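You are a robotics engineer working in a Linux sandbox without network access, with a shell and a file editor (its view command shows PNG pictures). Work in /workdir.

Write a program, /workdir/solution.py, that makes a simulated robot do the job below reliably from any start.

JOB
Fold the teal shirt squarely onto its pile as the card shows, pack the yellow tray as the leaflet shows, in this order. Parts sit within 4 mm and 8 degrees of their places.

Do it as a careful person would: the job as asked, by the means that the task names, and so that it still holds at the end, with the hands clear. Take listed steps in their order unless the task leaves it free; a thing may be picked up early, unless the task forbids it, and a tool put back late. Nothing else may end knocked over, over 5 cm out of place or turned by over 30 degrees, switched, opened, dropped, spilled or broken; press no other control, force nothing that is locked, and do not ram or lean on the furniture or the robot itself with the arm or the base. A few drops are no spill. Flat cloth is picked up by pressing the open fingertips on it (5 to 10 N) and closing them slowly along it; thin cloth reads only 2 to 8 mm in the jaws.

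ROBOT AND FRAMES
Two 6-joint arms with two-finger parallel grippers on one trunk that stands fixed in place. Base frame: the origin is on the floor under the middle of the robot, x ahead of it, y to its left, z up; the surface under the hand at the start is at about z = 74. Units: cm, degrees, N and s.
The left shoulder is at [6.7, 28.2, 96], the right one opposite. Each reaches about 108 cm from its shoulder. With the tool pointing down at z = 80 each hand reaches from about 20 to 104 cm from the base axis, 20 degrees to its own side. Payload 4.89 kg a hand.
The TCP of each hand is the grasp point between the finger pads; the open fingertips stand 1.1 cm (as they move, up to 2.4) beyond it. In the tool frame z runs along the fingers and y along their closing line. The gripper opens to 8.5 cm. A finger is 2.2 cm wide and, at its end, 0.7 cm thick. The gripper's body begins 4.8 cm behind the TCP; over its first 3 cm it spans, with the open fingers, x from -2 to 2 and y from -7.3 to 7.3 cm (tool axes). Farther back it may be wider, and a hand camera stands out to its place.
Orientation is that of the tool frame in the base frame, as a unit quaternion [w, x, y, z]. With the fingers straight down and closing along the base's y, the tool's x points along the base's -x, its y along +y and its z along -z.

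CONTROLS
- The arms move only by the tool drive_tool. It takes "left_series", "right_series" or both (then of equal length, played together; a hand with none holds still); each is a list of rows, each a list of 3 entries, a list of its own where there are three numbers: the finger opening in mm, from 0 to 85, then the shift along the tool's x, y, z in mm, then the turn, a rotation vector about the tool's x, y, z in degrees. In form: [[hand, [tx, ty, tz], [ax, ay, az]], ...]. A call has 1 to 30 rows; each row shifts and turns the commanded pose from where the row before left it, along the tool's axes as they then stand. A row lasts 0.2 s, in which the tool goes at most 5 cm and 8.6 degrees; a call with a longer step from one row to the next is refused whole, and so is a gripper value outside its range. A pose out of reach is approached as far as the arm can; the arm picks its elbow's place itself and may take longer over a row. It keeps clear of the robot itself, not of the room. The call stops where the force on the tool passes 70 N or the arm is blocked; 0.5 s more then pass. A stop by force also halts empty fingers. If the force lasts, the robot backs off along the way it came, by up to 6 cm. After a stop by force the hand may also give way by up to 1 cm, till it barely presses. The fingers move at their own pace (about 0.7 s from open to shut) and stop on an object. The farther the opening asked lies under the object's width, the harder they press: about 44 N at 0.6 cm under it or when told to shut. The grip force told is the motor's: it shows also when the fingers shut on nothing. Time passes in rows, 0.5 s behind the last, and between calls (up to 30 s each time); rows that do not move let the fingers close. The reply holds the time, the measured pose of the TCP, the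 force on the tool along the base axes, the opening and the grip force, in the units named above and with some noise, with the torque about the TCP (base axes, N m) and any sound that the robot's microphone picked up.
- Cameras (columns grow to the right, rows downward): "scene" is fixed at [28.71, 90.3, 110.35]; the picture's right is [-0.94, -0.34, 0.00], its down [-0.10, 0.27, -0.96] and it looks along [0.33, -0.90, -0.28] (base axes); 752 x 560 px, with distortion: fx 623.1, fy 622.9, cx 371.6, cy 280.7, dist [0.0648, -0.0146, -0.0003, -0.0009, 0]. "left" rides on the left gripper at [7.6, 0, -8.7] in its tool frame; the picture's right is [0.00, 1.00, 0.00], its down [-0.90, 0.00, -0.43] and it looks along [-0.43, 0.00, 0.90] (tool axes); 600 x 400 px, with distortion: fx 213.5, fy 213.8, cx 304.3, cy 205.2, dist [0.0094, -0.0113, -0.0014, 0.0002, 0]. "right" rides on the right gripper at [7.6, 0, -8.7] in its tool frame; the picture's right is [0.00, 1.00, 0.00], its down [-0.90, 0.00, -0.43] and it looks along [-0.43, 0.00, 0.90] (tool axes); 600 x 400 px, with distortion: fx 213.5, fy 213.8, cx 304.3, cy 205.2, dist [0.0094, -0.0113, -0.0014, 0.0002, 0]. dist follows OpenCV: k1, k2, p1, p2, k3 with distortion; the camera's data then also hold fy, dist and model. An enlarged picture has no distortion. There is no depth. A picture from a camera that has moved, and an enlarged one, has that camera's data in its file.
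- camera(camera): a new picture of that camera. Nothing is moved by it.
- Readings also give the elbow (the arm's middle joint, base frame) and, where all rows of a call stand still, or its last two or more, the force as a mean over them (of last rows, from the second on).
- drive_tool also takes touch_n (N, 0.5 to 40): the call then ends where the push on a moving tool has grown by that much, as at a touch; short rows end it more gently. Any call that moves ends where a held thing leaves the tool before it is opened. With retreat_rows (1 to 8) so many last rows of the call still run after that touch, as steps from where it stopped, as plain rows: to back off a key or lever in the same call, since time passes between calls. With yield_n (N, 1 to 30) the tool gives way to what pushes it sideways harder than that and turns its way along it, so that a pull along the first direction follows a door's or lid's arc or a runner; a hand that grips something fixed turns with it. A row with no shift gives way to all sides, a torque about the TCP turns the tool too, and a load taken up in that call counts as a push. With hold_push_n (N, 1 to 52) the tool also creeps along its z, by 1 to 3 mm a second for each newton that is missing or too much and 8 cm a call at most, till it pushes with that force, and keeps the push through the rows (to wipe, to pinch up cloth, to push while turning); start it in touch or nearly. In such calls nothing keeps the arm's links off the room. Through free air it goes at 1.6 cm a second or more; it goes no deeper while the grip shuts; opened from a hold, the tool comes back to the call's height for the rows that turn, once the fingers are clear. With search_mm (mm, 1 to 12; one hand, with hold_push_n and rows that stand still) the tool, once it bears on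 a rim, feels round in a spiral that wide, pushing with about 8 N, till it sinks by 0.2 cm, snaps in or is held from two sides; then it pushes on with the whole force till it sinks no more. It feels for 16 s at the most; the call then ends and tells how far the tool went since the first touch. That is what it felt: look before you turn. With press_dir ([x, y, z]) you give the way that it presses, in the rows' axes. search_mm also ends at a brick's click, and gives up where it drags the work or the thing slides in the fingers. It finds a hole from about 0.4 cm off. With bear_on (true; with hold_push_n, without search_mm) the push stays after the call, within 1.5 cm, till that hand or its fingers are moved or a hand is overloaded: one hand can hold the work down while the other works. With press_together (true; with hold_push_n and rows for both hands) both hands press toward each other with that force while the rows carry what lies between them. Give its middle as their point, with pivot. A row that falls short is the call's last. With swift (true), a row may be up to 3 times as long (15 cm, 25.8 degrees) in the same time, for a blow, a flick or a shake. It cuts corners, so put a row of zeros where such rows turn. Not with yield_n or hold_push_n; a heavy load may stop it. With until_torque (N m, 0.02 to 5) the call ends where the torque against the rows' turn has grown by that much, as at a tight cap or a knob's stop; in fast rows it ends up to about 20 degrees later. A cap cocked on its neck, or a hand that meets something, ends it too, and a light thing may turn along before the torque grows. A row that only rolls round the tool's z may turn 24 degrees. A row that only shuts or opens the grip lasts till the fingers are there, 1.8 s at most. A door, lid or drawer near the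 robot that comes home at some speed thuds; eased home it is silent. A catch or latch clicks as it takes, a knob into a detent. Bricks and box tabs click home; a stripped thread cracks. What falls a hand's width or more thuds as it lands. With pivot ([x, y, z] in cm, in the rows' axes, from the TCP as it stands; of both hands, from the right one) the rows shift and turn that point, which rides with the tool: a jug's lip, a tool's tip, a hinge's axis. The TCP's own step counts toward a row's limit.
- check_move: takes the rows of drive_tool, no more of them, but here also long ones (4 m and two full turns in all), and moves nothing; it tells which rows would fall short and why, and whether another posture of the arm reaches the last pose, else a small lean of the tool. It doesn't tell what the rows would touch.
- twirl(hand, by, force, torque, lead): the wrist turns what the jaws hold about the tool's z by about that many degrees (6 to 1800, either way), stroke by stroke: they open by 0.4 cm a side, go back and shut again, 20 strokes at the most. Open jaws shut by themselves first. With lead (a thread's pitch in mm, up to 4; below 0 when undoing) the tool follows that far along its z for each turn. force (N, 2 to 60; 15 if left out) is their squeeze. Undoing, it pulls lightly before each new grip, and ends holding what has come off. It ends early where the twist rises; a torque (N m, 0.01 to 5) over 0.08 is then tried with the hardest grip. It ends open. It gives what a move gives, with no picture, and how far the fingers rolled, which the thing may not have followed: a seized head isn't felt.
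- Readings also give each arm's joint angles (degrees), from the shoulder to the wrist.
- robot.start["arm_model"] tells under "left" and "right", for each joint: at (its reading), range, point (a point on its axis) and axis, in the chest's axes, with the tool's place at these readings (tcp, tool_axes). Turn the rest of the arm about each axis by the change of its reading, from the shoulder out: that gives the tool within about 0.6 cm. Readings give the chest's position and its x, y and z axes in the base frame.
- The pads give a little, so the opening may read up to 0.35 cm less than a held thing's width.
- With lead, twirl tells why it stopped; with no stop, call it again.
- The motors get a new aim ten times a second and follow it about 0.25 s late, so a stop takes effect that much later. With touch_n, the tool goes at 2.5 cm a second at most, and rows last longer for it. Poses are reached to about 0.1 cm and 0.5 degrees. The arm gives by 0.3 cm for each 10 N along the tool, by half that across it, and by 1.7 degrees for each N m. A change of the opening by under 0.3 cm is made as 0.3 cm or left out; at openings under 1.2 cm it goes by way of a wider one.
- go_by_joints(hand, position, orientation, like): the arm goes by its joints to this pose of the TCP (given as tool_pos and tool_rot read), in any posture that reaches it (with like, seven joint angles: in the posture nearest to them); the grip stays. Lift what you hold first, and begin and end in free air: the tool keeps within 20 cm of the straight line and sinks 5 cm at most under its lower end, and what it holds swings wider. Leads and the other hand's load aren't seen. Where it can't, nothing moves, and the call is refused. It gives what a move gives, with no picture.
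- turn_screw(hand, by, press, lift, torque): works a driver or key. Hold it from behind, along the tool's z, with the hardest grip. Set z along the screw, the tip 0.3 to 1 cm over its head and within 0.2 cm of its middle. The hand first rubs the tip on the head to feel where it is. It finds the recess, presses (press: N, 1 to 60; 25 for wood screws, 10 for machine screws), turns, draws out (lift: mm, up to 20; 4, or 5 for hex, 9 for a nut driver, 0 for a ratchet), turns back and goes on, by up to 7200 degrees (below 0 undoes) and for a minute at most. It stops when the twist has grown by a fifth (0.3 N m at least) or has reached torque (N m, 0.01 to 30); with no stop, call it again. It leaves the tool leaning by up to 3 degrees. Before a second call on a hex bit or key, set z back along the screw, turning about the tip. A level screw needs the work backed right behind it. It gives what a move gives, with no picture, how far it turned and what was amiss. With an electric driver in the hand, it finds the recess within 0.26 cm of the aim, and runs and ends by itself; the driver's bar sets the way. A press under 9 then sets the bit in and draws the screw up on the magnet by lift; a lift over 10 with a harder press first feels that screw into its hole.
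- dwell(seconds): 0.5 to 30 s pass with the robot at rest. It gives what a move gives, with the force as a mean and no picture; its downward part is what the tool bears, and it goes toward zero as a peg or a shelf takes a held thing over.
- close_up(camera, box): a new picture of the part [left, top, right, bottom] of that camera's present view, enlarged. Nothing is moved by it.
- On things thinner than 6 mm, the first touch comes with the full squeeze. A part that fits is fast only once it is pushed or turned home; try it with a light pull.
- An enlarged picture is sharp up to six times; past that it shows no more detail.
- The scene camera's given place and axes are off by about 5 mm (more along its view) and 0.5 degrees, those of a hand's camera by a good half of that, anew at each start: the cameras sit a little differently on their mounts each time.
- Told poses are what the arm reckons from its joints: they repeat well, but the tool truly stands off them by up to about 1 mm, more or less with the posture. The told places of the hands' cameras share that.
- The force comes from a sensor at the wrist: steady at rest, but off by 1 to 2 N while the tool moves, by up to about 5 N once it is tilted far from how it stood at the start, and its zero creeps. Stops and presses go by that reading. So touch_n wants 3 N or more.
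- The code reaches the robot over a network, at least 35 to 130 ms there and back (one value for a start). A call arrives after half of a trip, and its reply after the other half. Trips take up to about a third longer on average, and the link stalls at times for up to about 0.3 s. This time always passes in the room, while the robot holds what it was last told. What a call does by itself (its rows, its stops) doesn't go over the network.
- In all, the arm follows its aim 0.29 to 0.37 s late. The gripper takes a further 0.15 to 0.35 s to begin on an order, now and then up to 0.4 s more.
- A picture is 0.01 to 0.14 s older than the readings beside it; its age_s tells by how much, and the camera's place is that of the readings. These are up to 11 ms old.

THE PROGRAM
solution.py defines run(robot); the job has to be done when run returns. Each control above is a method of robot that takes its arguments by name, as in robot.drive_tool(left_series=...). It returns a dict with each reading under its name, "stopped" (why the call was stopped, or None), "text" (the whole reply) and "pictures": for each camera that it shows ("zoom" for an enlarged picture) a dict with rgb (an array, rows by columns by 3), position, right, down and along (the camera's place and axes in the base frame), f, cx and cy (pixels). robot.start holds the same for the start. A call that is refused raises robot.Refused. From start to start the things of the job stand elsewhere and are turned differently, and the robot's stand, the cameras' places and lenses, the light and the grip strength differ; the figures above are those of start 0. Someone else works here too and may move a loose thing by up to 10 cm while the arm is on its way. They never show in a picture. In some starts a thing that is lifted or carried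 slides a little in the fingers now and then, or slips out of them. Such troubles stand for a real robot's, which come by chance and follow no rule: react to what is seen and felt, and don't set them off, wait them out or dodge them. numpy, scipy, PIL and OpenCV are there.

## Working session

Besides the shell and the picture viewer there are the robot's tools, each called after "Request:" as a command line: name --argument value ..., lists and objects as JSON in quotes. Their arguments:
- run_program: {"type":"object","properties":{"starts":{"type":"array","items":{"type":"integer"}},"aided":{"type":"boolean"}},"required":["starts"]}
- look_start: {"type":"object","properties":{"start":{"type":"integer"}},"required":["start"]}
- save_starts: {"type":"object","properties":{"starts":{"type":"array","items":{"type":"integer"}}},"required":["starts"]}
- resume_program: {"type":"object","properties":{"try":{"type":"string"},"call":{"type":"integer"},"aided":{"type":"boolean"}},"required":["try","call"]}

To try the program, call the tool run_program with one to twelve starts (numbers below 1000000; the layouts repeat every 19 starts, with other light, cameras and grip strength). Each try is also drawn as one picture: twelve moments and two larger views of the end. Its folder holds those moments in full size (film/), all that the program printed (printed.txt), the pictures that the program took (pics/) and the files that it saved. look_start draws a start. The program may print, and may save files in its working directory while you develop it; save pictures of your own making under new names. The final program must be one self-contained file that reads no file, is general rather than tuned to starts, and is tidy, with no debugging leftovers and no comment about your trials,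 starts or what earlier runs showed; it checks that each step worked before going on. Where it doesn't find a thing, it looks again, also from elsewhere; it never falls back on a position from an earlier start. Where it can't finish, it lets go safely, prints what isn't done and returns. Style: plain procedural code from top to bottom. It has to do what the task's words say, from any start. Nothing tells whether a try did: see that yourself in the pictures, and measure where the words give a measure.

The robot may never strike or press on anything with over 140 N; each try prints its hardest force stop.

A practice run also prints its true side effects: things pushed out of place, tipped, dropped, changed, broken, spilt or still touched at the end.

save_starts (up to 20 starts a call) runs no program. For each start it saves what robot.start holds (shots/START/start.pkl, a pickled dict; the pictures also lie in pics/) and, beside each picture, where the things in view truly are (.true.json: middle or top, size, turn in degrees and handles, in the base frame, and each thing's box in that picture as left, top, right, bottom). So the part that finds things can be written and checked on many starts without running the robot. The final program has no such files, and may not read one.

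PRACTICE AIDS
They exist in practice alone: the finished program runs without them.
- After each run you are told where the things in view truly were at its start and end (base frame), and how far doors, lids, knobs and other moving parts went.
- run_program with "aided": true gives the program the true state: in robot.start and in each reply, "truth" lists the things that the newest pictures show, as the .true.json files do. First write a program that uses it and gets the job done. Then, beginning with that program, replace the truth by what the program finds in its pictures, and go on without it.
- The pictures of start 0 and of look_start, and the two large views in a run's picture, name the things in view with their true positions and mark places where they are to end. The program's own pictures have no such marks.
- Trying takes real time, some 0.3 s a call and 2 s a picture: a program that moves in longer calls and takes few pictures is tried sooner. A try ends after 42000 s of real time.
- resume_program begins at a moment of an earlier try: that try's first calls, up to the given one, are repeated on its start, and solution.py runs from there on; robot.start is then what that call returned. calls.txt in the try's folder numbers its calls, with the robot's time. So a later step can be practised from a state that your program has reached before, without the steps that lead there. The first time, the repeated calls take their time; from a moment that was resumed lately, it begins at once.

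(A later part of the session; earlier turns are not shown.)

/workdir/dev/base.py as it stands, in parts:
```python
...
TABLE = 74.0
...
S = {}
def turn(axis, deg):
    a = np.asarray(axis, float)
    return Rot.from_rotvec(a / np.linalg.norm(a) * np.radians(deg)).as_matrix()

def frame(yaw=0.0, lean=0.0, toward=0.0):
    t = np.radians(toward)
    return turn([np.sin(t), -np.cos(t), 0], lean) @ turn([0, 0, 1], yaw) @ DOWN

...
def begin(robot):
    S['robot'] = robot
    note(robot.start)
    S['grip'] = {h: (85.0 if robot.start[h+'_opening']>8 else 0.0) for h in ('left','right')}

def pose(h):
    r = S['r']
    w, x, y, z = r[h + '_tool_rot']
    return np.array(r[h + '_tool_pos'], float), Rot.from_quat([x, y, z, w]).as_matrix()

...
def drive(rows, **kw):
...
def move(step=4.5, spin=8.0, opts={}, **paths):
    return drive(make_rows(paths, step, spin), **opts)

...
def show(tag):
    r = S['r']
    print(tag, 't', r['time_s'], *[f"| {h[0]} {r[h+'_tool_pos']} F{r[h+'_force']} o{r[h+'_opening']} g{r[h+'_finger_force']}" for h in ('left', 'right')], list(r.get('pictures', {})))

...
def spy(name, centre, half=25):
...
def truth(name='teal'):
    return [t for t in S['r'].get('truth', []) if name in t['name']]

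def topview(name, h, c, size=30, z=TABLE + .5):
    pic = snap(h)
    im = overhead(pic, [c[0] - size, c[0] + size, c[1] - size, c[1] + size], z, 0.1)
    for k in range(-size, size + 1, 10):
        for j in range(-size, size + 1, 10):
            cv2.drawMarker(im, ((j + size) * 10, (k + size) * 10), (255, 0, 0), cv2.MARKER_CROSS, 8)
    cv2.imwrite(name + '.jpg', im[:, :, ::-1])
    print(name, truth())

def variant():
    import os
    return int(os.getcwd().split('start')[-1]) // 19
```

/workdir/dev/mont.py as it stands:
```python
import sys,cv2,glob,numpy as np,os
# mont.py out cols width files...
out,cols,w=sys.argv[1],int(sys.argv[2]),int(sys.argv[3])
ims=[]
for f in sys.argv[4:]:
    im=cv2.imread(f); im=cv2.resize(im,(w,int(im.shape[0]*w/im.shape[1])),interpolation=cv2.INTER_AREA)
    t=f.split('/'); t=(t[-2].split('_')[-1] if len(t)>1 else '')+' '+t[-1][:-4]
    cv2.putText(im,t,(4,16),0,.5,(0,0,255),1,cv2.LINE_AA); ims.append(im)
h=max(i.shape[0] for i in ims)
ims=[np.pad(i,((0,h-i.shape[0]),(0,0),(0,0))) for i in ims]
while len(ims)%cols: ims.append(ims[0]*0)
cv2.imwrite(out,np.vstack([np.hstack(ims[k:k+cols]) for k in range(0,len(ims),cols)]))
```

Request:
run_program --starts '[0,19,38,57]' --aided true

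```text
start 0: the program ran to its end; ended at 20 s after 10 calls; force stops 0; side effects: none; picture: runs/006_start0/film.png
truly, at the start (base frame, cm): teal sports shirt middle [62.4, -15.0, 74.2], its own corners (two of the hem, then the upper outer ends) [[39.2, -31.7, 74.2], [39.3, 1.6, 74.2], [73.9, 10.2, 74.3], [73.9, -40.3, 74.3]], the middle of its top edge [82.7, -15.0, 74.2], 100% lying open; sports tray middle [47.6, 21.1, 74.6], turned -91.0 degrees; sock roll middle [68.7, 17.0, 75.7], turned 85.0 degrees; wristband middle [74.2, 30.7, 75.6], turned 71.0 degrees; pin tin middle [63.1, 26.2, 75.3], turned -34.0 degrees; swim cap box middle [63.9, 42.2, 75.3], turned 37.0 degrees; lace packet middle [82.4, -56.7, 75.2], turned 41.0 degrees; whistle box middle [74.0, -67.8, 75.3], turned -21.0 degrees; tray leaflet middle [95.1, 19.0, 87.3], turned -91.0 degrees
truly, at the end (base frame, cm): teal sports shirt middle [62.3, -17.9, 74.4], its own corners (two of the hem, then the upper outer ends) [[39.2, -31.1, 74.2], [40.0, -6.5, 74.6], [73.2, -21.5, 75.0], [73.8, -39.8, 74.2]], the middle of its top edge [82.6, -14.6, 74.2], 78% lying open; sports tray middle [47.6, 21.1, 74.6], turned -91.0 degrees; sock roll middle [68.7, 17.0, 75.7], turned 85.0 degrees; wristband middle [74.2, 30.7, 75.6], turned 71.0 degrees; pin tin middle [63.1, 26.2, 75.3], turned -34.0 degrees; swim cap box middle [63.9, 42.2, 75.3], turned 37.0 degrees; lace packet middle [82.4, -56.7, 75.2], turned 41.0 degrees; whistle box middle [74.0, -67.8, 75.3], turned -21.0 degrees; tray leaflet middle [95.1, 19.0, 87.3], turned -91.0 degrees
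pinch t 7.8 | l [72.27, 8.52, 76.64] F[0.0, 2.6, 8.0] o0.25 g8.6 | r [41.41, -0.03, 76.57] F[-0.5, 2.4, 7.1] o0.07 g0.5 []
over t 12.4 | l [72.19, -20.8, 77.38] F[-0.2, 0.0, 0.5] o0.25 g9.2 | r [41.37, -12.38, 77.42] F[-0.3, 0.1, -0.1] o0.04 g0.0 []
  note: ['left hand out of reach, approached as far as the arm can: row 7 (row 7: joint 3 at its end (1 is at the shoulder); short by 2.1 cm and 0.0 degrees)']
b3 [{'name': 'teal sports shirt', 'centre': [62.3, -17.9, 74.4], 'corners': [[73.8, -39.8, 74.2], [82.2, -6.7, 75.0], [39.4, -5.2, 74.9], [39.2, -31.1, 74.2]], 'top_z': 76.7, 'own_corners': [[39.2, -31.1, 74.2], [40.0, -6.5, 74.6], [73.2, -21.5, 75.0], [73.8, -39.8, 74.2]], 'lies_open': 0.78, 'neck': [82.6, -14.6, 74.2]}]
90.72325372695923

start 19: the program ran to its end; ended at 16 s after 10 calls; force stops 0; side effects: none; picture: runs/006_start19/film.png
truly, at the start (base frame, cm): teal sports shirt middle [62.4, -15.0, 74.2], its own corners (two of the hem, then the upper outer ends) [[39.2, -31.7, 74.2], [39.3, 1.6, 74.2], [73.9, 10.2, 74.3], [73.9, -40.3, 74.3]], the middle of its top edge [82.7, -15.0, 74.2], 100% lying open; sports tray middle [47.6, 21.1, 74.6], turned -91.0 degrees; sock roll middle [68.7, 17.0, 75.7], turned 85.0 degrees; wristband middle [74.2, 30.7, 75.6], turned 71.0 degrees; pin tin middle [63.1, 26.2, 75.3], turned -34.0 degrees; swim cap box middle [63.9, 42.2, 75.3], turned 37.0 degrees; lace packet middle [82.4, -56.7, 75.2], turned 41.0 degrees; whistle box middle [74.0, -67.8, 75.3], turned -21.0 degrees; tray leaflet middle [95.1, 19.0, 87.3], turned -91.0 degrees; folding card middle [95.0, -30.0, 87.3], turned -89.0 degrees; folded sports shirt middle [52.5, -58.6, 77.1], turned -78.0 degrees; folded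 sports shirt middle [52.4, -57.7, 75.0], turned -81.0 degrees
truly, at the end (base frame, cm): teal sports shirt middle [62.1, -17.9, 74.5], its own corners (two of the hem, then the upper outer ends) [[39.1, -31.2, 74.2], [39.6, -12.1, 75.7], [68.0, -16.4, 75.7], [73.8, -39.8, 74.2]], the middle of its top edge [82.4, -14.5, 74.2], 79% lying open; sports tray middle [47.6, 21.1, 74.6], turned -91.0 degrees; sock roll middle [68.7, 17.0, 75.7], turned 85.0 degrees; wristband middle [74.2, 30.7, 75.6], turned 71.0 degrees; pin tin middle [63.1, 26.2, 75.3], turned -34.0 degrees; swim cap box middle [63.9, 42.2, 75.3], turned 37.0 degrees; lace packet middle [82.4, -56.7, 75.2], turned 41.0 degrees; whistle box middle [74.0, -67.8, 75.3], turned -21.0 degrees; tray leaflet middle [95.1, 19.0, 87.3], turned -91.0 degrees
pinch t 7.5 | l [70.2, 6.57, 76.59] F[-1.4, 1.5, 7.9] o0.2 g35.4 | r [41.37, 0.08, 76.67] F[-0.1, 2.2, 6.0] o0.16 g28.8 []
  note: ['left hand out of reach, approached as far as the arm can: row 14 (row 14: joint 3 at its end (1 is at the shoulder); short by 0.9 cm and 2.0 degrees)']
over t 11.1 | l [70.22, -16.0, 83.02] F[-0.1, 0.0, 1.7] o0.2 g34.8 | r [41.47, -11.79, 79.75] F[0.6, 1.5, 0.1] o0.12 g28.5 []
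  note: ['left hand out of reach, approached as far as the arm can: row 3 (row 3: joint 3 at its end (1 is at the shoulder); short by 1.7 cm and 0.0 degrees)']
b3 [{'name': 'teal sports shirt', 'centre': [62.1, -17.9, 74.5], 'corners': [[39.1, -31.2, 74.2], [73.8, -39.8, 74.2], [82.5, -7.2, 74.5], [39.1, -6.1, 75.3]], 'top_z': 77.5, 'own_corners': [[39.1, -31.2, 74.2], [39.6, -12.1, 75.7], [68.0, -16.4, 75.7], [73.8, -39.8, 74.2]], 'lies_open': 0.79, 'neck': [82.4, -14.5, 74.2]}]
104.1650767326355

start 38: the program ran to its end; ended at 17 s after 10 calls; force stops 0; side effects: none; picture: runs/006_start38/film.png
truly, at the start (base frame, cm): teal sports shirt middle [62.4, -15.0, 74.2], its own corners (two of the hem, then the upper outer ends) [[39.2, -31.7, 74.2], [39.3, 1.6, 74.2], [73.9, 10.2, 74.3], [73.9, -40.3, 74.3]], the middle of its top edge [82.7, -15.0, 74.2], 100% lying open; sports tray middle [47.6, 21.1, 74.6], turned -91.0 degrees; sock roll middle [68.7, 17.0, 75.7], turned 85.0 degrees; wristband middle [74.2, 30.7, 75.6], turned 71.0 degrees; pin tin middle [63.1, 26.2, 75.3], turned -34.0 degrees; swim cap box middle [63.9, 42.2, 75.3], turned 37.0 degrees; lace packet middle [82.4, -56.7, 75.2], turned 41.0 degrees; whistle box middle [74.0, -67.8, 75.3], turned -21.0 degrees; folding card middle [95.0, -30.0, 87.3], turned -89.0 degrees; tray leaflet middle [95.1, 19.0, 87.3], turned -91.0 degrees; folded sports shirt middle [52.5, -58.6, 77.1], turned -78.0 degrees; folded sports shirt middle [52.4, -57.7, 75.0], turned -81.0 degrees
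truly, at the end (base frame, cm): teal sports shirt middle [62.3, -18.5, 74.5], its own corners (two of the hem, then the upper outer ends) [[39.3, -31.3, 74.2], [39.8, -13.3, 76.6], [71.5, -20.9, 75.9], [73.9, -39.8, 74.2]], the middle of its top edge [82.5, -14.4, 74.2], 75% lying open; sports tray middle [47.6, 21.1, 74.6], turned -91.0 degrees; sock roll middle [68.7, 17.0, 75.7], turned 85.0 degrees; wristband middle [74.2, 30.7, 75.6], turned 71.0 degrees; pin tin middle [63.1, 26.2, 75.3], turned -34.0 degrees; swim cap box middle [63.9, 42.2, 75.3], turned 37.0 degrees; lace packet middle [82.4, -56.7, 75.2], turned 41.0 degrees; whistle box middle [74.0, -67.8, 75.3], turned -21.0 degrees; tray leaflet middle [95.1, 19.0, 87.3], turned -91.0 degrees
pinch t 6.9 | l [73.91, 6.49, 76.64] F[1.6, 1.2, 7.5] o0.2 g21.2 | r [41.45, 0.02, 76.63] F[0.5, 1.8, 5.6] o0.2 g7.9 []
over t 11.2 | l [73.59, -18.86, 77.47] F[-0.2, 0.3, 0.7] o0.2 g22.0 | r [41.51, -12.35, 77.54] F[0.1, -0.1, 1.4] o0.2 g7.5 []
  note: ['left hand out of reach, approached as far as the arm can: row 7 (row 7: joint 3 at its end (1 is at the shoulder); short by 1.1 cm and 0.0 degrees)']
b3 [{'name': 'teal sports shirt', 'centre': [62.3, -18.5, 74.5], 'corners': [[39.3, -31.3, 74.2], [73.9, -39.8, 74.2], [82.5, -7.4, 74.9], [39.3, -6.7, 74.9]], 'top_z': 77.2, 'own_corners': [[39.3, -31.3, 74.2], [39.8, -13.3, 76.6], [71.5, -20.9, 75.9], [73.9, -39.8, 74.2]], 'lies_open': 0.75, 'neck': [82.5, -14.4, 74.2]}]
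95.93002915382385

start 57: the program ran to its end; ended at 16 s after 10 calls; force stops 0; side effects: none; picture: runs/006_start57/film.png
truly, at the start (base frame, cm): teal sports shirt middle [62.4, -15.0, 74.2], its own corners (two of the hem, then the upper outer ends) [[39.2, -31.7, 74.2], [39.3, 1.6, 74.2], [73.9, 10.2, 74.3], [73.9, -40.3, 74.3]], the middle of its top edge [82.7, -15.0, 74.2], 100% lying open; sports tray middle [47.6, 21.1, 74.6], turned -91.0 degrees; sock roll middle [68.7, 17.0, 75.7], turned 85.0 degrees; wristband middle [74.2, 30.7, 75.6], turned 71.0 degrees; pin tin middle [63.1, 26.2, 75.3], turned -34.0 degrees; swim cap box middle [63.9, 42.2, 75.3], turned 37.0 degrees; lace packet middle [82.4, -56.7, 75.2], turned 41.0 degrees; whistle box middle [74.0, -67.8, 75.3], turned -21.0 degrees; folding card middle [95.0, -30.0, 87.3], turned -89.0 degrees; folded sports shirt middle [52.5, -58.6, 77.1], turned -78.0 degrees; folded sports shirt middle [52.4, -57.7, 75.0], turned -81.0 degrees
truly, at the end (base frame, cm): teal sports shirt middle [62.2, -17.1, 74.4], its own corners (two of the hem, then the upper outer ends) [[39.2, -31.2, 74.2], [39.1, -5.7, 75.5], [69.6, -18.1, 76.4], [73.9, -39.8, 74.2]], the middle of its top edge [82.6, -14.6, 74.2], 83% lying open; sports tray middle [47.6, 21.1, 74.6], turned -91.0 degrees; sock roll middle [68.7, 17.0, 75.7], turned 85.0 degrees; wristband middle [74.2, 30.7, 75.6], turned 71.0 degrees; pin tin middle [63.1, 26.2, 75.3], turned -34.0 degrees; swim cap box middle [63.9, 42.2, 75.3], turned 37.0 degrees; lace packet middle [82.4, -56.7, 75.2], turned 41.0 degrees; whistle box middle [74.0, -67.8, 75.3], turned -21.0 degrees; tray leaflet middle [95.1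, 19.0, 87.3], turned -91.0 degrees
pinch t 6.9 | l [72.34, 8.43, 76.61] F[0.4, 2.0, 5.9] o0.2 g41.1 | r [41.45, 0.05, 76.57] F[-0.4, 2.1, 6.4] o0.0 g32.7 []
  note: ['left hand out of reach, approached as far as the arm can: row 13 (row 13: joint 3 at its end (1 is at the shoulder); short by 2.2 cm and 5.0 degrees)']
over t 10.6 | l [72.1, -14.45, 85.09] F[0.2, -0.3, -0.3] o0.2 g40.5 | r [41.38, -11.03, 80.26] F[-0.4, 0.5, -0.3] o0.0 g33.1 []
  note: ['left hand out of reach, approached as far as the arm can: row 3 (row 3: joint 3 at its end (1 is at the shoulder); short by 1.7 cm and 0.0 degrees)']
b3 [{'name': 'teal sports shirt', 'centre': [62.2, -17.1, 74.4], 'corners': [[73.9, -39.8, 74.2], [82.3, -6.4, 74.6], [39.4, -2.6, 74.2], [39.2, -31.2, 74.2]], 'top_z': 77.1, 'own_corners': [[39.2, -31.2, 74.2], [39.1, -5.7, 75.5], [69.6, -18.1, 76.4], [73.9, -39.8, 74.2]], 'lies_open': 0.83, 'neck': [82.6, -14.6, 74.2]}]
85.13513684272766
```

```bash
cd /workdir; f=""; for d in $(ls -d runs/* | tail -4); do f="$f $d/b?.jpg"; ls -l --time-style=full-iso $d/solution.py $d/printed.txt; done; python3 dev/mont.py tmp/m.png 4 450 $f
```

```text
-rw-r--r-- 1 agent agent  752 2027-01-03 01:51:56.791551198 +0000 runs/006_start0/printed.txt
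-rw-r--r-- 1 agent agent 7472 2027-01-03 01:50:25.387342920 +0000 runs/006_start0/solution.py
-rw-r--r-- 1 agent agent  914 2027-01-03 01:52:10.863283003 +0000 runs/006_start19/printed.txt
-rw-r--r-- 1 agent agent 7472 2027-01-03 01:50:26.029317599 +0000 runs/006_start19/solution.py
-rw-r--r-- 1 agent agent  749 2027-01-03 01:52:03.165213682 +0000 runs/006_start38/printed.txt
-rw-r--r-- 1 agent agent 7472 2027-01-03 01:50:26.600365778 +0000 runs/006_start38/solution.py
-rw-r--r-- 1 agent agent  914 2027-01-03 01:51:50.522580124 +0000 runs/006_start57/printed.txt
-rw-r--r-- 1 agent agent 7472 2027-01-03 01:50:24.592698832 +0000 runs/006_start57/solution.py
```

View /workdir/tmp/m.png

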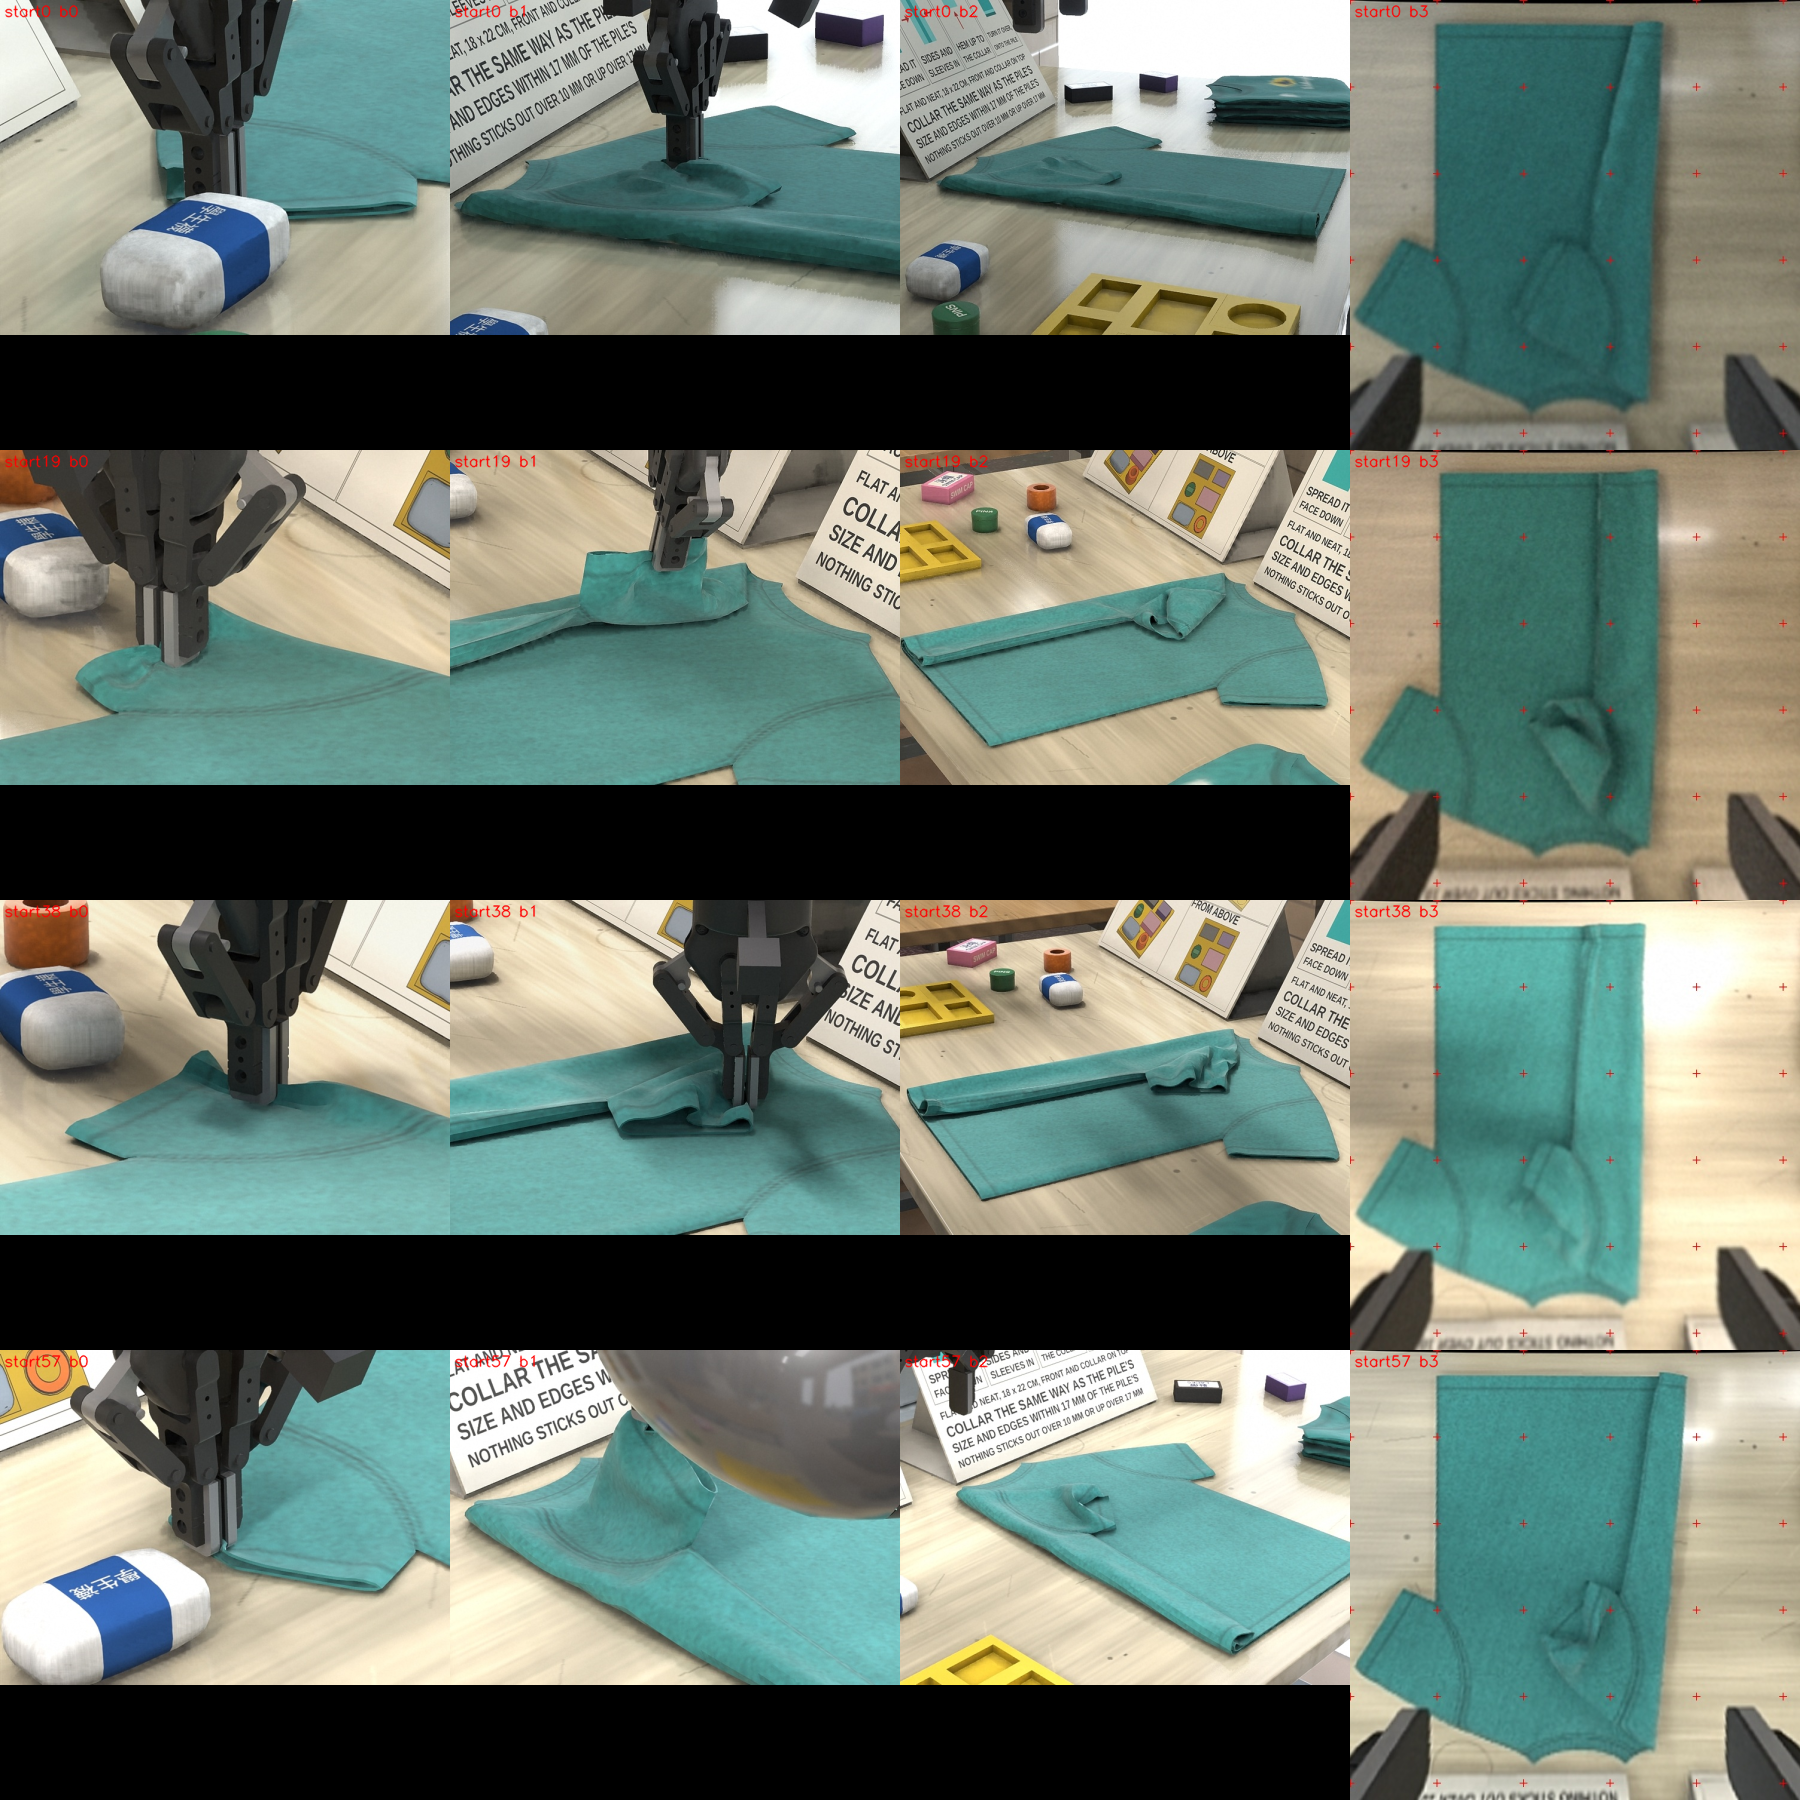

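```bash
cd /workdir/dev; cat > e4.py <<'E'
TIP = 2.35
def at(tip, R, *g):
    return (np.asarray(tip, float) - R[:, 2] * TIP, R) + g

def tip_of(h):
    p, R = pose(h)
    return p + R[:, 2] * TIP

def pinch(spots, force=7, n=6):
    """spots: hand -> (point of the resting finger, R, direction toward the sweeping finger, width)"""
    paths, rows = {}, {}
    for h, (p, R, out, w) in spots.items():
        s = np.sign(R[:2, 1] @ out)
        mid = np.array(p, float) + R[:, 1] * s * w / 20 + [0, 0, 0.75 * abs(R[2, 0])]
        paths[h] = [at(mid + [0, 0, 7], R, w), at(mid + [0, 0, 2], R), at(mid + [0, 0, 0.1], R)]
        d = (w - 9) / n
        rows[h] = [[w, [0, 0, 0], [0, 0, 0]]] * 3 + [[w - d * (k + 1), [0, -s * d / 2, 0], [0, 0, 0]] for k in range(n)] + [[0, [0, 0, 0], [0, 0, 0]]] * 3
    move(**paths)
    drive(rows, hold_push_n=force); show('pinch')

def let_go(ways, sweep=1.2, width=24):
    paths = {}
    for h, d in ways.items():
        p, R = pose(h); d = np.r_[d, 0]
        paths[h] = [(p, R, 10), (p + d * 0.6 + [0, 0, .1], R, width), (p + d * 1.2 + [0, 0, .2], R), (p + d * (1.2 + sweep) + [0, 0, .5], R), (p + d * (1.5 + sweep) + [0, 0, 2.5], R), (p + [0, 0, 10], R)]
    move(**paths)

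def side_fold(c, side, hs, hh, lean):
    xc, yc = c
    F = frame(0, lean, 0)
    grabs = {hs: (9.8, 22.8, 40), hh: (-20.8, 13.9, 38)}
    move(**{h: [at([xc + g[0], yc + side * g[1], 88], F, g[2])] for h, g in grabs.items()})
    pinch({h: ((xc + g[0], yc + side * g[1], TABLE + .3), F, (0, side), g[2]) for h, g in grabs.items()})
    paths = {}
    for h, (u, v, w) in grabs.items():
        r = v - 8.7
        paths[h] = []
        for k in np.linspace(0, 1, 17)[1:]:
            a = k * np.pi
            paths[h].append(at([xc + u, yc + side * (8.7 + (r + 0.3) * np.cos(a)), 74.4 + 1.1 * k + 0.75 * abs(F[2, 0]) + 0.55 * r * np.sin(a)], F))
    move(**paths); show('over')
    let_go({h: (0, -side) for h in grabs})

def hem_fold(c, drag, tilt):
    xc, yc = c
    Rs = {'left': frame(-90, 12, -90), 'right': frame(90, 12, 90)}
    vs = {'left': 6.0, 'right': -6.0}
    move(**{h: [at([xc - 21, yc + vs[h] * 2, 90], Rs[h], 42)] for h in vs})
    pinch({h: ((xc - 20.3, yc + vs[h], TABLE + .6), Rs[h], (-1, 0), 42) for h in vs})
    spy('c2', [xc - 15, yc, 76], 16)
    paths = {}
    for h in vs:
        paths[h] = [at([xc - 20.6 - drag * k, yc + vs[h], 74.6 + 2.5 * min(1, 3 * k)], Rs[h]) for k in np.linspace(0, 1, 9)[1:]]
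        for k in np.linspace(0, 1, 21)[2:]:
            a = k * np.pi
            R = turn([0, 1, 0], tilt * max(0, 2 * k - 1)) @ Rs[h]
            paths[h].append(at([xc - drag - 1.9 - 18.6 * np.cos(a), yc + vs[h], 76.0 + 0.8 * k + 11 * np.sin(a)], R))
    move(**paths); show('over')
    spy('c3', [xc - drag + 8, yc, 76], 20)
    let_go({h: (1, 0) for h in vs})

def flip(c, drag, pile, tilt, depth):
    xc, yc = c
    R = frame(90)
    x0 = xc - drag - 1.3
    move(right=[at([x0, yc, 88], R, 50)])
    pinch({'right': ((x0 + depth, yc, TABLE + 1.2), R, (-1, 0), depth * 10 + 15)})
    spy('c6', [x0 + 8, yc, 76], 16)
    L = 23 - depth
    path = [at([x0 + depth + L * 0.85 * (1 - np.cos(a)), yc, 75 + (L + 1) * np.sin(a)], R) for a in np.linspace(0, np.pi / 2, 11)[1:]]
    path.append(at([x0 + depth + L * .85, yc, 78.2 + L + 3], R))
    move(right=path)
    spy('c7', [x0 + 20, yc, 88], 22)
    ang = pile['yaw'] + 90
    e = np.array([np.cos(np.radians(ang)), np.sin(np.radians(ang)), 0]); P = np.r_[pile['centre'][:2], 78.2]
    R2 = frame(-90 + ang)
    over = 4
    top = P + e * (11.45 + over) + [0, 0, L + 3]
    move(right=[at((tip_of('right') + top) / 2, frame(ang / 2)), at(top, R2)], step=3)
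    spy('c8', top - [0, 0, 12], 22)
    end = -11.45 + depth
    path = []
    for k in np.linspace(0, 1, 19):
        s = 11.45 + over + (end - 11.45 - over) * k
        z = 1.5 + (L - 2.5) * (1 - k) ** 1.3
        path.append(at(P + e * s + [0, 0, z], frame(-90 + ang, tilt * k, ang)))
    move(right=path); show('laid')
    spy('c9', P, 20)
    p, R = pose('right')
    move(right=[(p, R, 12), (p - e * .5, R, 24), (p - e * 1.5, R), (p - e * 3, R), (p - e * 5 + [0, 0, 2], R), (p - e * 6 + [0, 0, 12], R)])
    move(right=[(P - e * 3 + [0, 0, 28], frame(), 85)])
    spy('ca', P, 20)
    topview('cb', 'right', P, 20, 80)

def look(c, name, dx=0):
    F = frame(); xc, yc = c
    move(left=[(pose('left')[0] + [0, 8, 5], pose('left')[1]), ([xc - 8, yc + 35, 100], F, 85)], right=[(pose('right')[0] + [0, -8, 5], pose('right')[1]), ([xc - 5 + dx, yc, 103], F, 85)])
    topview(name, 'right', c, 26)

def run(robot):
    import time
    t0=time.time()
    begin(robot); S['scene']=robot.start['pictures']['scene']
    V=variant()
    c=truth()[0]['centre'][:2]
    pile=dict(centre=(56.5,-36.4),yaw=-96)
    lean=[0,20,35,0][V]
    side_fold(c,1,'left','right',lean)
    look(c,'c0')
    side_fold(c,-1,'right','left',lean)
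    look(c,'c1')
    drag=12
    hem_fold(c,drag,[0,0,25,25][V])
    look(c,'c4',-5)
    spy('c5', [c[0] - drag + 8, c[1], 76], 18)
    flip(c,drag,pile,[45,45,60,20][V],[3,3.8,3,3][V])
    print(truth('folded'))
    print(time.time()-t0)
E
python3 - <<'E'
s=open('/workdir/dev/base.py').read()
s=s.replace("print(name, truth())","print(name, [(t['own_corners'], t['neck'], t['top_z']) for t in truth()])")
s=s.replace("""f"| {h[0]} {r[h+'_tool_pos']} F{r[h+'_force']} o{r[h+'_opening']} g{r[h+'_finger_force']}" for h in ('left', 'right')], list(r.get('pictures', {})))""","""f"| {h[0]} z{r[h+'_tool_pos'][2]} F{r[h+'_force'][2]} o{r[h+'_opening']} g{r[h+'_finger_force']}" for h in ('left', 'right')])""")
s+='''
import builtins
def print(*a):
    with open('log.txt', 'a') as f:
        builtins.print(*a, file=f)
'''
open('/workdir/dev/base.py','w').write(s)
E
cat base.py e4.py > ../solution.py
```

```text
(no output)
```

Request:
run_program --starts '[12,31,50,69]' --aided true

```text
start 12: the program ran to its end; ended at 95 s after 38 calls; force stops 0; side effects: none; picture: runs/007_start12/film.png
truly, at the start (base frame, cm): teal sports shirt middle [67.4, 0.0, 74.2], its own corners (two of the hem, then the upper outer ends) [[44.2, -16.7, 74.2], [44.3, 16.6, 74.2], [78.9, 25.2, 74.3], [78.9, -25.3, 74.3]], the middle of its top edge [87.7, 0.0, 74.2], 100% lying open; sports tray middle [54.2, 35.5, 74.6], turned -104.0 degrees; sock roll middle [69.5, 33.0, 75.7], turned -87.0 degrees; wristband middle [76.2, 47.0, 75.6], turned -166.0 degrees; pin tin middle [76.7, 39.0, 75.3], turned 173.0 degrees; swim cap box middle [57.2, 56.2, 75.3], turned 8.0 degrees; lace packet middle [83.7, -42.2, 75.2], turned -150.0 degrees; whistle box middle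 [76.5, -54.4, 75.3], turned -66.0 degrees; folded sports shirt middle [56.6, -36.4, 77.1], turned -93.0 degrees; folded sports shirt middle [56.5, -36.4, 75.0], turned -96.0 degrees; tray leaflet middle [99.8, 38.8, 87.3], turned -91.0 degrees
truly, at the end (base frame, cm): teal sports shirt middle [57.8, -37.5, 79.8], its own corners (two of the hem, then the upper outer ends) [[69.2, -33.4, 78.0], [67.2, -41.0, 78.6], [62.0, -31.6, 81.0], [61.7, -44.5, 79.3]], the middle of its top edge [68.2, -41.0, 78.2], 25% lying open; sports tray middle [54.2, 35.5, 74.6], turned -104.0 degrees; sock roll middle [69.5, 33.0, 75.7], turned -87.0 degrees; wristband middle [76.2, 47.0, 75.6], turned -166.0 degrees; pin tin middle [76.7, 39.0, 75.3], turned 173.0 degrees; swim cap box middle [57.2, 56.2, 75.3], turned 8.0 degrees; lace packet middle [83.7, -42.2, 75.2], turned -150.0 degrees; whistle box middle [76.5, -54.4, 75.3], turned -66.0 degrees; folded sports shirt middle [56.6, -36.4, 77.1], turned -93.0 degrees; folded sports shirt middle [56.5, -36.4, 75.0], turned -96.0 degrees; tray leaflet middle [99.8, 38.8, 87.3], turned -91.0 degrees

start 31: the program ran to its end; ended at 98 s after 38 calls; force stops 0; side effects: none; picture: runs/007_start31/film.png
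truly, at the start (base frame, cm): teal sports shirt middle [67.4, 0.0, 74.2], its own corners (two of the hem, then the upper outer ends) [[44.2, -16.7, 74.2], [44.3, 16.6, 74.2], [78.9, 25.2, 74.3], [78.9, -25.3, 74.3]], the middle of its top edge [87.7, 0.0, 74.2], 100% lying open; sports tray middle [54.2, 35.5, 74.6], turned -104.0 degrees; sock roll middle [69.5, 33.0, 75.7], turned -87.0 degrees; wristband middle [76.2, 47.0, 75.6], turned -166.0 degrees; pin tin middle [76.7, 39.0, 75.3], turned 173.0 degrees; swim cap box middle [57.2, 56.2, 75.3], turned 8.0 degrees; lace packet middle [83.7, -42.2, 75.2], turned -150.0 degrees; whistle box middle [76.5, -54.4, 75.3], turned -66.0 degrees; folded sports shirt middle [56.6, -36.4, 77.1], turned -93.0 degrees; folded sports shirt middle [56.5, -36.4, 75.0], turned -96.0 degrees; folding card middle [100.4, -14.0, 87.3], turned -90.0 degrees
truly, at the end (base frame, cm): teal sports shirt middle [59.4, -36.7, 80.3], its own corners (two of the hem, then the upper outer ends) [[70.6, -31.1, 77.6], [64.1, -43.6, 78.4], [66.3, -33.0, 80.9], [64.4, -41.4, 79.6]], the middle of its top edge [69.1, -39.9, 82.0], 23% lying open; sports tray middle [54.2, 35.5, 74.6], turned -104.0 degrees; sock roll middle [69.5, 33.0, 75.7], turned -87.0 degrees; wristband middle [76.2, 47.0, 75.6], turned -166.0 degrees; pin tin middle [76.7, 39.0, 75.3], turned 173.0 degrees; swim cap box middle [57.2, 56.2, 75.3], turned 8.0 degrees; lace packet middle [83.7, -42.2, 75.2], turned -150.0 degrees; whistle box middle [76.5, -54.4, 75.3], turned -66.0 degrees; folded sports shirt middle [56.6, -36.4, 77.1], turned -93.0 degrees; folded sports shirt middle [56.5, -36.4, 75.0], turned -96.0 degrees; tray leaflet middle [99.8, 38.8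, 87.3], turned -91.0 degrees

start 50: the program ran to its end; ended at 101 s after 38 calls; force stops 0; side effects: none; picture: runs/007_start50/film.png
truly, at the start (base frame, cm): teal sports shirt middle [67.4, 0.0, 74.2], its own corners (two of the hem, then the upper outer ends) [[44.2, -16.7, 74.2], [44.3, 16.6, 74.2], [78.9, 25.2, 74.3], [78.9, -25.3, 74.3]], the middle of its top edge [87.7, 0.0, 74.2], 100% lying open; sports tray middle [54.2, 35.5, 74.6], turned -104.0 degrees; sock roll middle [69.5, 33.0, 75.7], turned -87.0 degrees; wristband middle [76.2, 47.0, 75.6], turned -166.0 degrees; pin tin middle [76.7, 39.0, 75.3], turned 173.0 degrees; swim cap box middle [57.2, 56.2, 75.3], turned 8.0 degrees; lace packet middle [83.7, -42.2, 75.2], turned -150.0 degrees; whistle box middle [76.5, -54.4, 75.3], turned -66.0 degrees; folded sports shirt middle [56.6, -36.4, 77.1], turned -93.0 degrees; folded sports shirt middle [56.5, -36.4, 75.0], turned -96.0 degrees
truly, at the end (base frame, cm): teal sports shirt middle [60.1, -36.8, 79.7], its own corners (two of the hem, then the upper outer ends) [[69.7, -35.6, 76.9], [68.2, -41.5, 78.5], [63.7, -32.1, 80.2], [63.5, -42.6, 79.8]], the middle of its top edge [69.5, -39.5, 76.4], 25% lying open; sports tray middle [54.2, 35.5, 74.6], turned -104.0 degrees; sock roll middle [69.5, 33.0, 75.7], turned -87.0 degrees; wristband middle [76.2, 47.0, 75.6], turned -166.0 degrees; pin tin middle [76.7, 39.0, 75.3], turned 173.0 degrees; swim cap box middle [57.2, 56.2, 75.3], turned 8.0 degrees; lace packet middle [83.7, -42.2, 75.2], turned -150.0 degrees; whistle box middle [76.5, -54.4, 75.3], turned -66.0 degrees; folded sports shirt middle [56.6, -36.4, 77.1], turned -93.0 degrees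; folded sports shirt middle [56.5, -36.4, 75.0], turned -96.0 degrees; tray leaflet middle [99.8, 38.8, 87.3], turned -91.0 degrees

start 69: the program ran to its end; ended at 100 s after 38 calls; force stops 0; side effects: none; picture: runs/007_start69/film.png
truly, at the start (base frame, cm): teal sports shirt middle [67.4, 0.0, 74.2], its own corners (two of the hem, then the upper outer ends) [[44.2, -16.7, 74.2], [44.3, 16.6, 74.2], [78.9, 25.2, 74.3], [78.9, -25.3, 74.3]], the middle of its top edge [87.7, 0.0, 74.2], 100% lying open; sports tray middle [54.2, 35.5, 74.6], turned -104.0 degrees; sock roll middle [69.5, 33.0, 75.7], turned -87.0 degrees; wristband middle [76.2, 47.0, 75.6], turned -166.0 degrees; pin tin middle [76.7, 39.0, 75.3], turned 173.0 degrees; swim cap box middle [57.2, 56.2, 75.3], turned 8.0 degrees; lace packet middle [83.7, -42.2, 75.2], turned -150.0 degrees; whistle box middle [76.5, -54.4, 75.3], turned -66.0 degrees; folded sports shirt middle [56.6, -36.4, 77.1], turned -93.0 degrees; folded sports shirt middle [56.5, -36.4, 75.0], turned -96.0 degrees
truly, at the end (base frame, cm): teal sports shirt middle [57.8, -37.7, 80.2], its own corners (two of the hem, then the upper outer ends) [[68.4, -32.9, 78.1], [65.3, -39.2, 78.5], [62.6, -36.1, 82.6], [64.2, -44.1, 79.5]], the middle of its top edge [67.6, -39.0, 78.3], 23% lying open; sports tray middle [54.2, 35.5, 74.6], turned -104.0 degrees; sock roll middle [69.5, 33.0, 75.7], turned -87.0 degrees; wristband middle [76.2, 47.0, 75.6], turned -166.0 degrees; pin tin middle [76.7, 39.0, 75.3], turned 173.0 degrees; swim cap box middle [57.2, 56.2, 75.3], turned 8.0 degrees; lace packet middle [83.7, -42.2, 75.2], turned -150.0 degrees; whistle box middle [76.5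, -54.4, 75.3], turned -66.0 degrees; folded sports shirt middle [56.6, -36.4, 77.1], turned -93.0 degrees; folded sports shirt middle [56.5, -36.4, 75.0], turned -96.0 degrees; tray leaflet middle [99.8, 38.8, 87.3], turned -91.0 degrees
```

```bash
cd /workdir; f=""; for d in $(ls -d runs/* | tail -4); do f="$f $d/c0.jpg $d/c1.jpg $d/c4.jpg $d/cb.jpg"; echo $d; cat $d/log.txt | cut -c1-250; done; python3 dev/mont.py tmp/m.png 4 380 $f
```

```text
runs/007_start12
pinch t 8.0 | l z76.6 F7.5 o0.29 g33.3 | r z76.65 F7.2 o0.35 g24.9
over t 11.9 | l z77.53 F0.6 o0.29 g33.1 | r z77.53 F0.8 o0.35 g24.7
c0 [([[44.0, -16.2, 74.2], [44.1, 1.2, 75.9], [77.9, -7.6, 75.5], [78.7, -24.9, 74.2]], [87.4, 0.4, 74.2], 75.9)]
pinch t 35.2 | l z76.62 F6.5 o0.26 g14.0 | r z76.59 F6.9 o0.26 g18.7
over t 39.2 | l z77.55 F1.3 o0.26 g13.8 | r z77.41 F0.8 o0.26 g17.0
c1 [([[44.7, -2.8, 75.5], [44.1, 1.2, 75.9], [77.5, -6.7, 75.8], [78.6, 6.0, 75.3]], [87.1, -0.3, 74.2], 76.4)]
pinch t 53.4 | l z76.89 F7.3 o0.35 g32.4 | r z76.9 F7.3 o0.32 g32.9
over t 59.8 | l z78.68 F-0.1 o0.35 g33.0 | r z78.76 F0.5 o0.29 g32.8
c4 [([[75.3, -2.9, 74.7], [75.9, 1.5, 74.4], [65.8, -5.8, 75.6], [66.3, 7.1, 75.1]], [75.1, 1.0, 74.2], 78.0)]
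pinch t 74.8 | l z99.97 F0.3 o8.51 g0.0 | r z77.1 F6.7 o0.51 g21.0
laid t 88.5 | l z99.96 F0.1 o8.51 g0.0 | r z81.41 F1.4 o0.35 g32.1
  note: ["right hand out of reach, approached as far as the arm can: row 2 (row 2: the arm would meet the robot's body; short by 0.5 cm and 0.0 degrees)"]
cb [([[69.2, -33.4, 78.0], [67.2, -41.0, 78.6], [62.0, -31.6, 81.0], [61.7, -44.5, 79.3]], [68.2, -41.0, 78.2], 82.2)]
[{'name': 'folded sports shirt', 'centre': [56.6, -36.4, 77.1], 'size': [18.9, 22.9, 2.1], 'yaw': -93.0, 'tilt': 0, 'foot_top_z': [76.1, 78.2]}, {'name': 'folded sports shirt', 'centre': [56.5, -36.4, 75.0], 'size': [18.9, 22.9, 2.1], 'yaw': -96.0, '
573.5381278991699
runs/007_start31
pinch t 12.0 | l z76.83 F7.1 o0.17 g19.9 | r z76.79 F7.3 o0.24 g18.3
over t 15.9 | l z77.5 F0.2 o0.17 g19.4 | r z77.63 F0.1 o0.24 g19.1
c0 [([[44.1, -16.2, 74.2], [44.5, 3.0, 75.3], [78.1, -5.9, 75.8], [78.9, -24.8, 74.2]], [87.4, 0.6, 74.2], 76.6)]
pinch t 35.8 | l z76.85 F6.8 o0.24 g23.4 | r z76.82 F7.5 o0.21 g12.1
over t 40.5 | l z77.57 F1.0 o0.24 g23.5 | r z77.42 F0.2 o0.21 g12.7
c1 [([[44.5, -1.9, 75.3], [44.5, 2.8, 75.2], [77.7, -4.5, 76.1], [77.4, 5.7, 75.6]], [87.2, 0.3, 74.2], 77.6)]
pinch t 54.6 | l z76.91 F7.0 o0.35 g37.5 | r z76.9 F5.8 o0.35 g23.1
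over t 60.7 | l z78.69 F-0.5 o0.32 g37.8 | r z78.84 F0.4 o0.35 g22.8
c4 [([[76.2, -1.9, 74.4], [75.7, 2.7, 74.5], [66.4, -5.3, 75.4], [65.9, 5.4, 75.5]], [75.7, -0.3, 74.2], 77.7)]
pinch t 80.1 | l z100.08 F-0.7 o8.5 g0.1 | r z76.92 F7.8 o0.84 g4.2
laid t 93.3 | l z100.15 F-0.2 o8.5 g0.0 | r z81.43 F0.1 o0.35 g28.1
  note: ["right hand out of reach, approached as far as the arm can: row 3 (row 3: the arm would meet the robot's body; short by 1.0 cm and 0.0 degrees)"]
cb [([[70.6, -31.1, 77.6], [64.1, -43.6, 78.4], [66.3, -33.0, 80.9], [64.4, -41.4, 79.6]], [69.1, -39.9, 82.0], 84.3)]
[{'name': 'folded sports shirt', 'centre': [56.6, -36.4, 77.1], 'size': [18.9, 22.9, 2.1], 'yaw': -93.0, 'tilt': 0, 'foot_top_z': [76.1, 78.2]}, {'name': 'folded sports shirt', 'centre': [56.5, -36.4, 75.0], 'size': [18.9, 22.9, 2.1], 'yaw': -96.0, '
551.1806664466858
runs/007_start50
pinch t 12.0 | l z76.8 F9.6 o0.18 g7.6 | r z76.81 F8.5 o0.22 g11.2
over t 16.0 | l z77.39 F-0.6 o0.18 g7.1 | r z77.45 F1.2 o0.22 g12.0
c0 [([[44.1, -16.4, 74.2], [45.1, 1.1, 75.0], [77.4, -4.7, 75.9], [78.9, -24.9, 74.2]], [87.4, 0.4, 74.2], 77.3)]
pinch t 36.6 | l z76.81 F10.2 o0.3 g24.2 | r z76.82 F7.8 o0.18 g6.8
over t 40.5 | l z77.49 F0.8 o0.3 g23.9 | r z77.36 F0.9 o0.18 g6.1
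c1 [([[44.4, -1.9, 75.3], [45.2, 1.1, 75.1], [76.7, -5.0, 75.9], [78.1, 5.2, 75.7]], [87.2, -0.4, 74.2], 77.6)]
pinch t 55.2 | l z76.95 F8.9 o0.41 g23.3 | r z76.95 F5.9 o0.37 g23.9
over t 61.5 | l z78.57 F0.9 o0.37 g23.8 | r z78.67 F-0.6 o0.37 g24.1
c4 [([[75.3, -2.1, 74.6], [74.7, 1.2, 74.5], [64.7, -5.9, 75.7], [66.6, 4.4, 75.5]], [75.3, -1.5, 74.2], 78.0)]
pinch t 81.3 | l z99.99 F0.4 o8.51 g0.2 | r z77.05 F7.7 o0.59 g13.9
  note: ["right hand out of reach, approached as far as the arm can: row 17 (row 17: the arm would meet the robot's body; short by 0.3 cm and 1.0 degrees)"]
laid t 94.6 | l z99.98 F0.6 o8.51 g0.1 | r z82.29 F1.3 o0.37 g23.4
  note: ["right hand out of reach, approached as far as the arm can: row 2 (row 2: the arm would meet the robot's body; short by 0.4 cm and 0.0 degrees)"]
cb [([[69.7, -35.6, 76.9], [68.2, -41.5, 78.5], [63.7, -32.1, 80.2], [63.5, -42.6, 79.8]], [69.5, -39.5, 76.4], 81.9)]
[{'name': 'folded sports shirt', 'centre': [56.6, -36.4, 77.1], 'size': [18.9, 22.9, 2.1], 'yaw': -93.0, 'tilt': 0, 'foot_top_z': [76.1, 78.2]}, {'name': 'folded sports shirt', 'centre': [56.5, -36.4, 75.0], 'size': [18.9, 22.9, 2.1], 'yaw': -96.0, '
557.8465883731842
runs/007_start69
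pinch t 8.3 | l z76.64 F8.2 o0.33 g24.5 | r z76.59 F6.8 o0.33 g17.4
over t 12.3 | l z77.5 F0.8 o0.33 g24.4 | r z77.56 F0.7 o0.33 g17.2
c0 [([[44.1, -16.2, 74.2], [44.5, 1.4, 75.5], [78.1, -7.2, 75.5], [78.8, -24.9, 74.2]], [87.4, 0.4, 74.2], 75.9)]
pinch t 35.4 | l z76.64 F6.8 o0.4 g25.1 | r z76.61 F7.7 o0.24 g13.0
over t 39.4 | l z77.59 F0.6 o0.4 g25.1 | r z77.51 F1.1 o0.24 g13.0
c1 [([[44.5, -1.9, 75.7], [44.5, 1.5, 75.5], [78.1, -4.1, 75.5], [78.5, 6.2, 75.5]], [87.2, -0.4, 74.2], 76.6)]
pinch t 53.7 | l z76.95 F6.2 o0.33 g16.6 | r z76.91 F6.0 o0.33 g16.0
over t 60.0 | l z78.63 F-0.4 o0.29 g15.8 | r z78.62 F0.3 o0.29 g14.7
c4 [([[75.1, -2.3, 74.6], [75.6, 2.2, 74.7], [67.2, -3.6, 75.4], [67.2, 6.8, 75.1]], [76.0, 0.3, 74.2], 78.2)]
pinch t 79.3 | l z100.0 F-0.5 o8.47 g0.0 | r z76.95 F6.7 o0.59 g17.6
laid t 93.7 | l z99.99 F-0.2 o8.47 g0.2 | r z81.99 F0.6 o0.44 g24.7
cb [([[68.4, -32.9, 78.1], [65.3, -39.2, 78.5], [62.6, -36.1, 82.6], [64.2, -44.1, 79.5]], [67.6, -39.0, 78.3], 83.9)]
[{'name': 'folded sports shirt', 'centre': [56.6, -36.4, 77.1], 'size': [18.9, 22.9, 2.1], 'yaw': -93.0, 'tilt': 0, 'foot_top_z': [76.1, 78.2]}, {'name': 'folded sports shirt', 'centre': [56.5, -36.4, 75.0], 'size': [18.9, 22.9, 2.1], 'yaw': -96.0, '
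624.2232439517975
```

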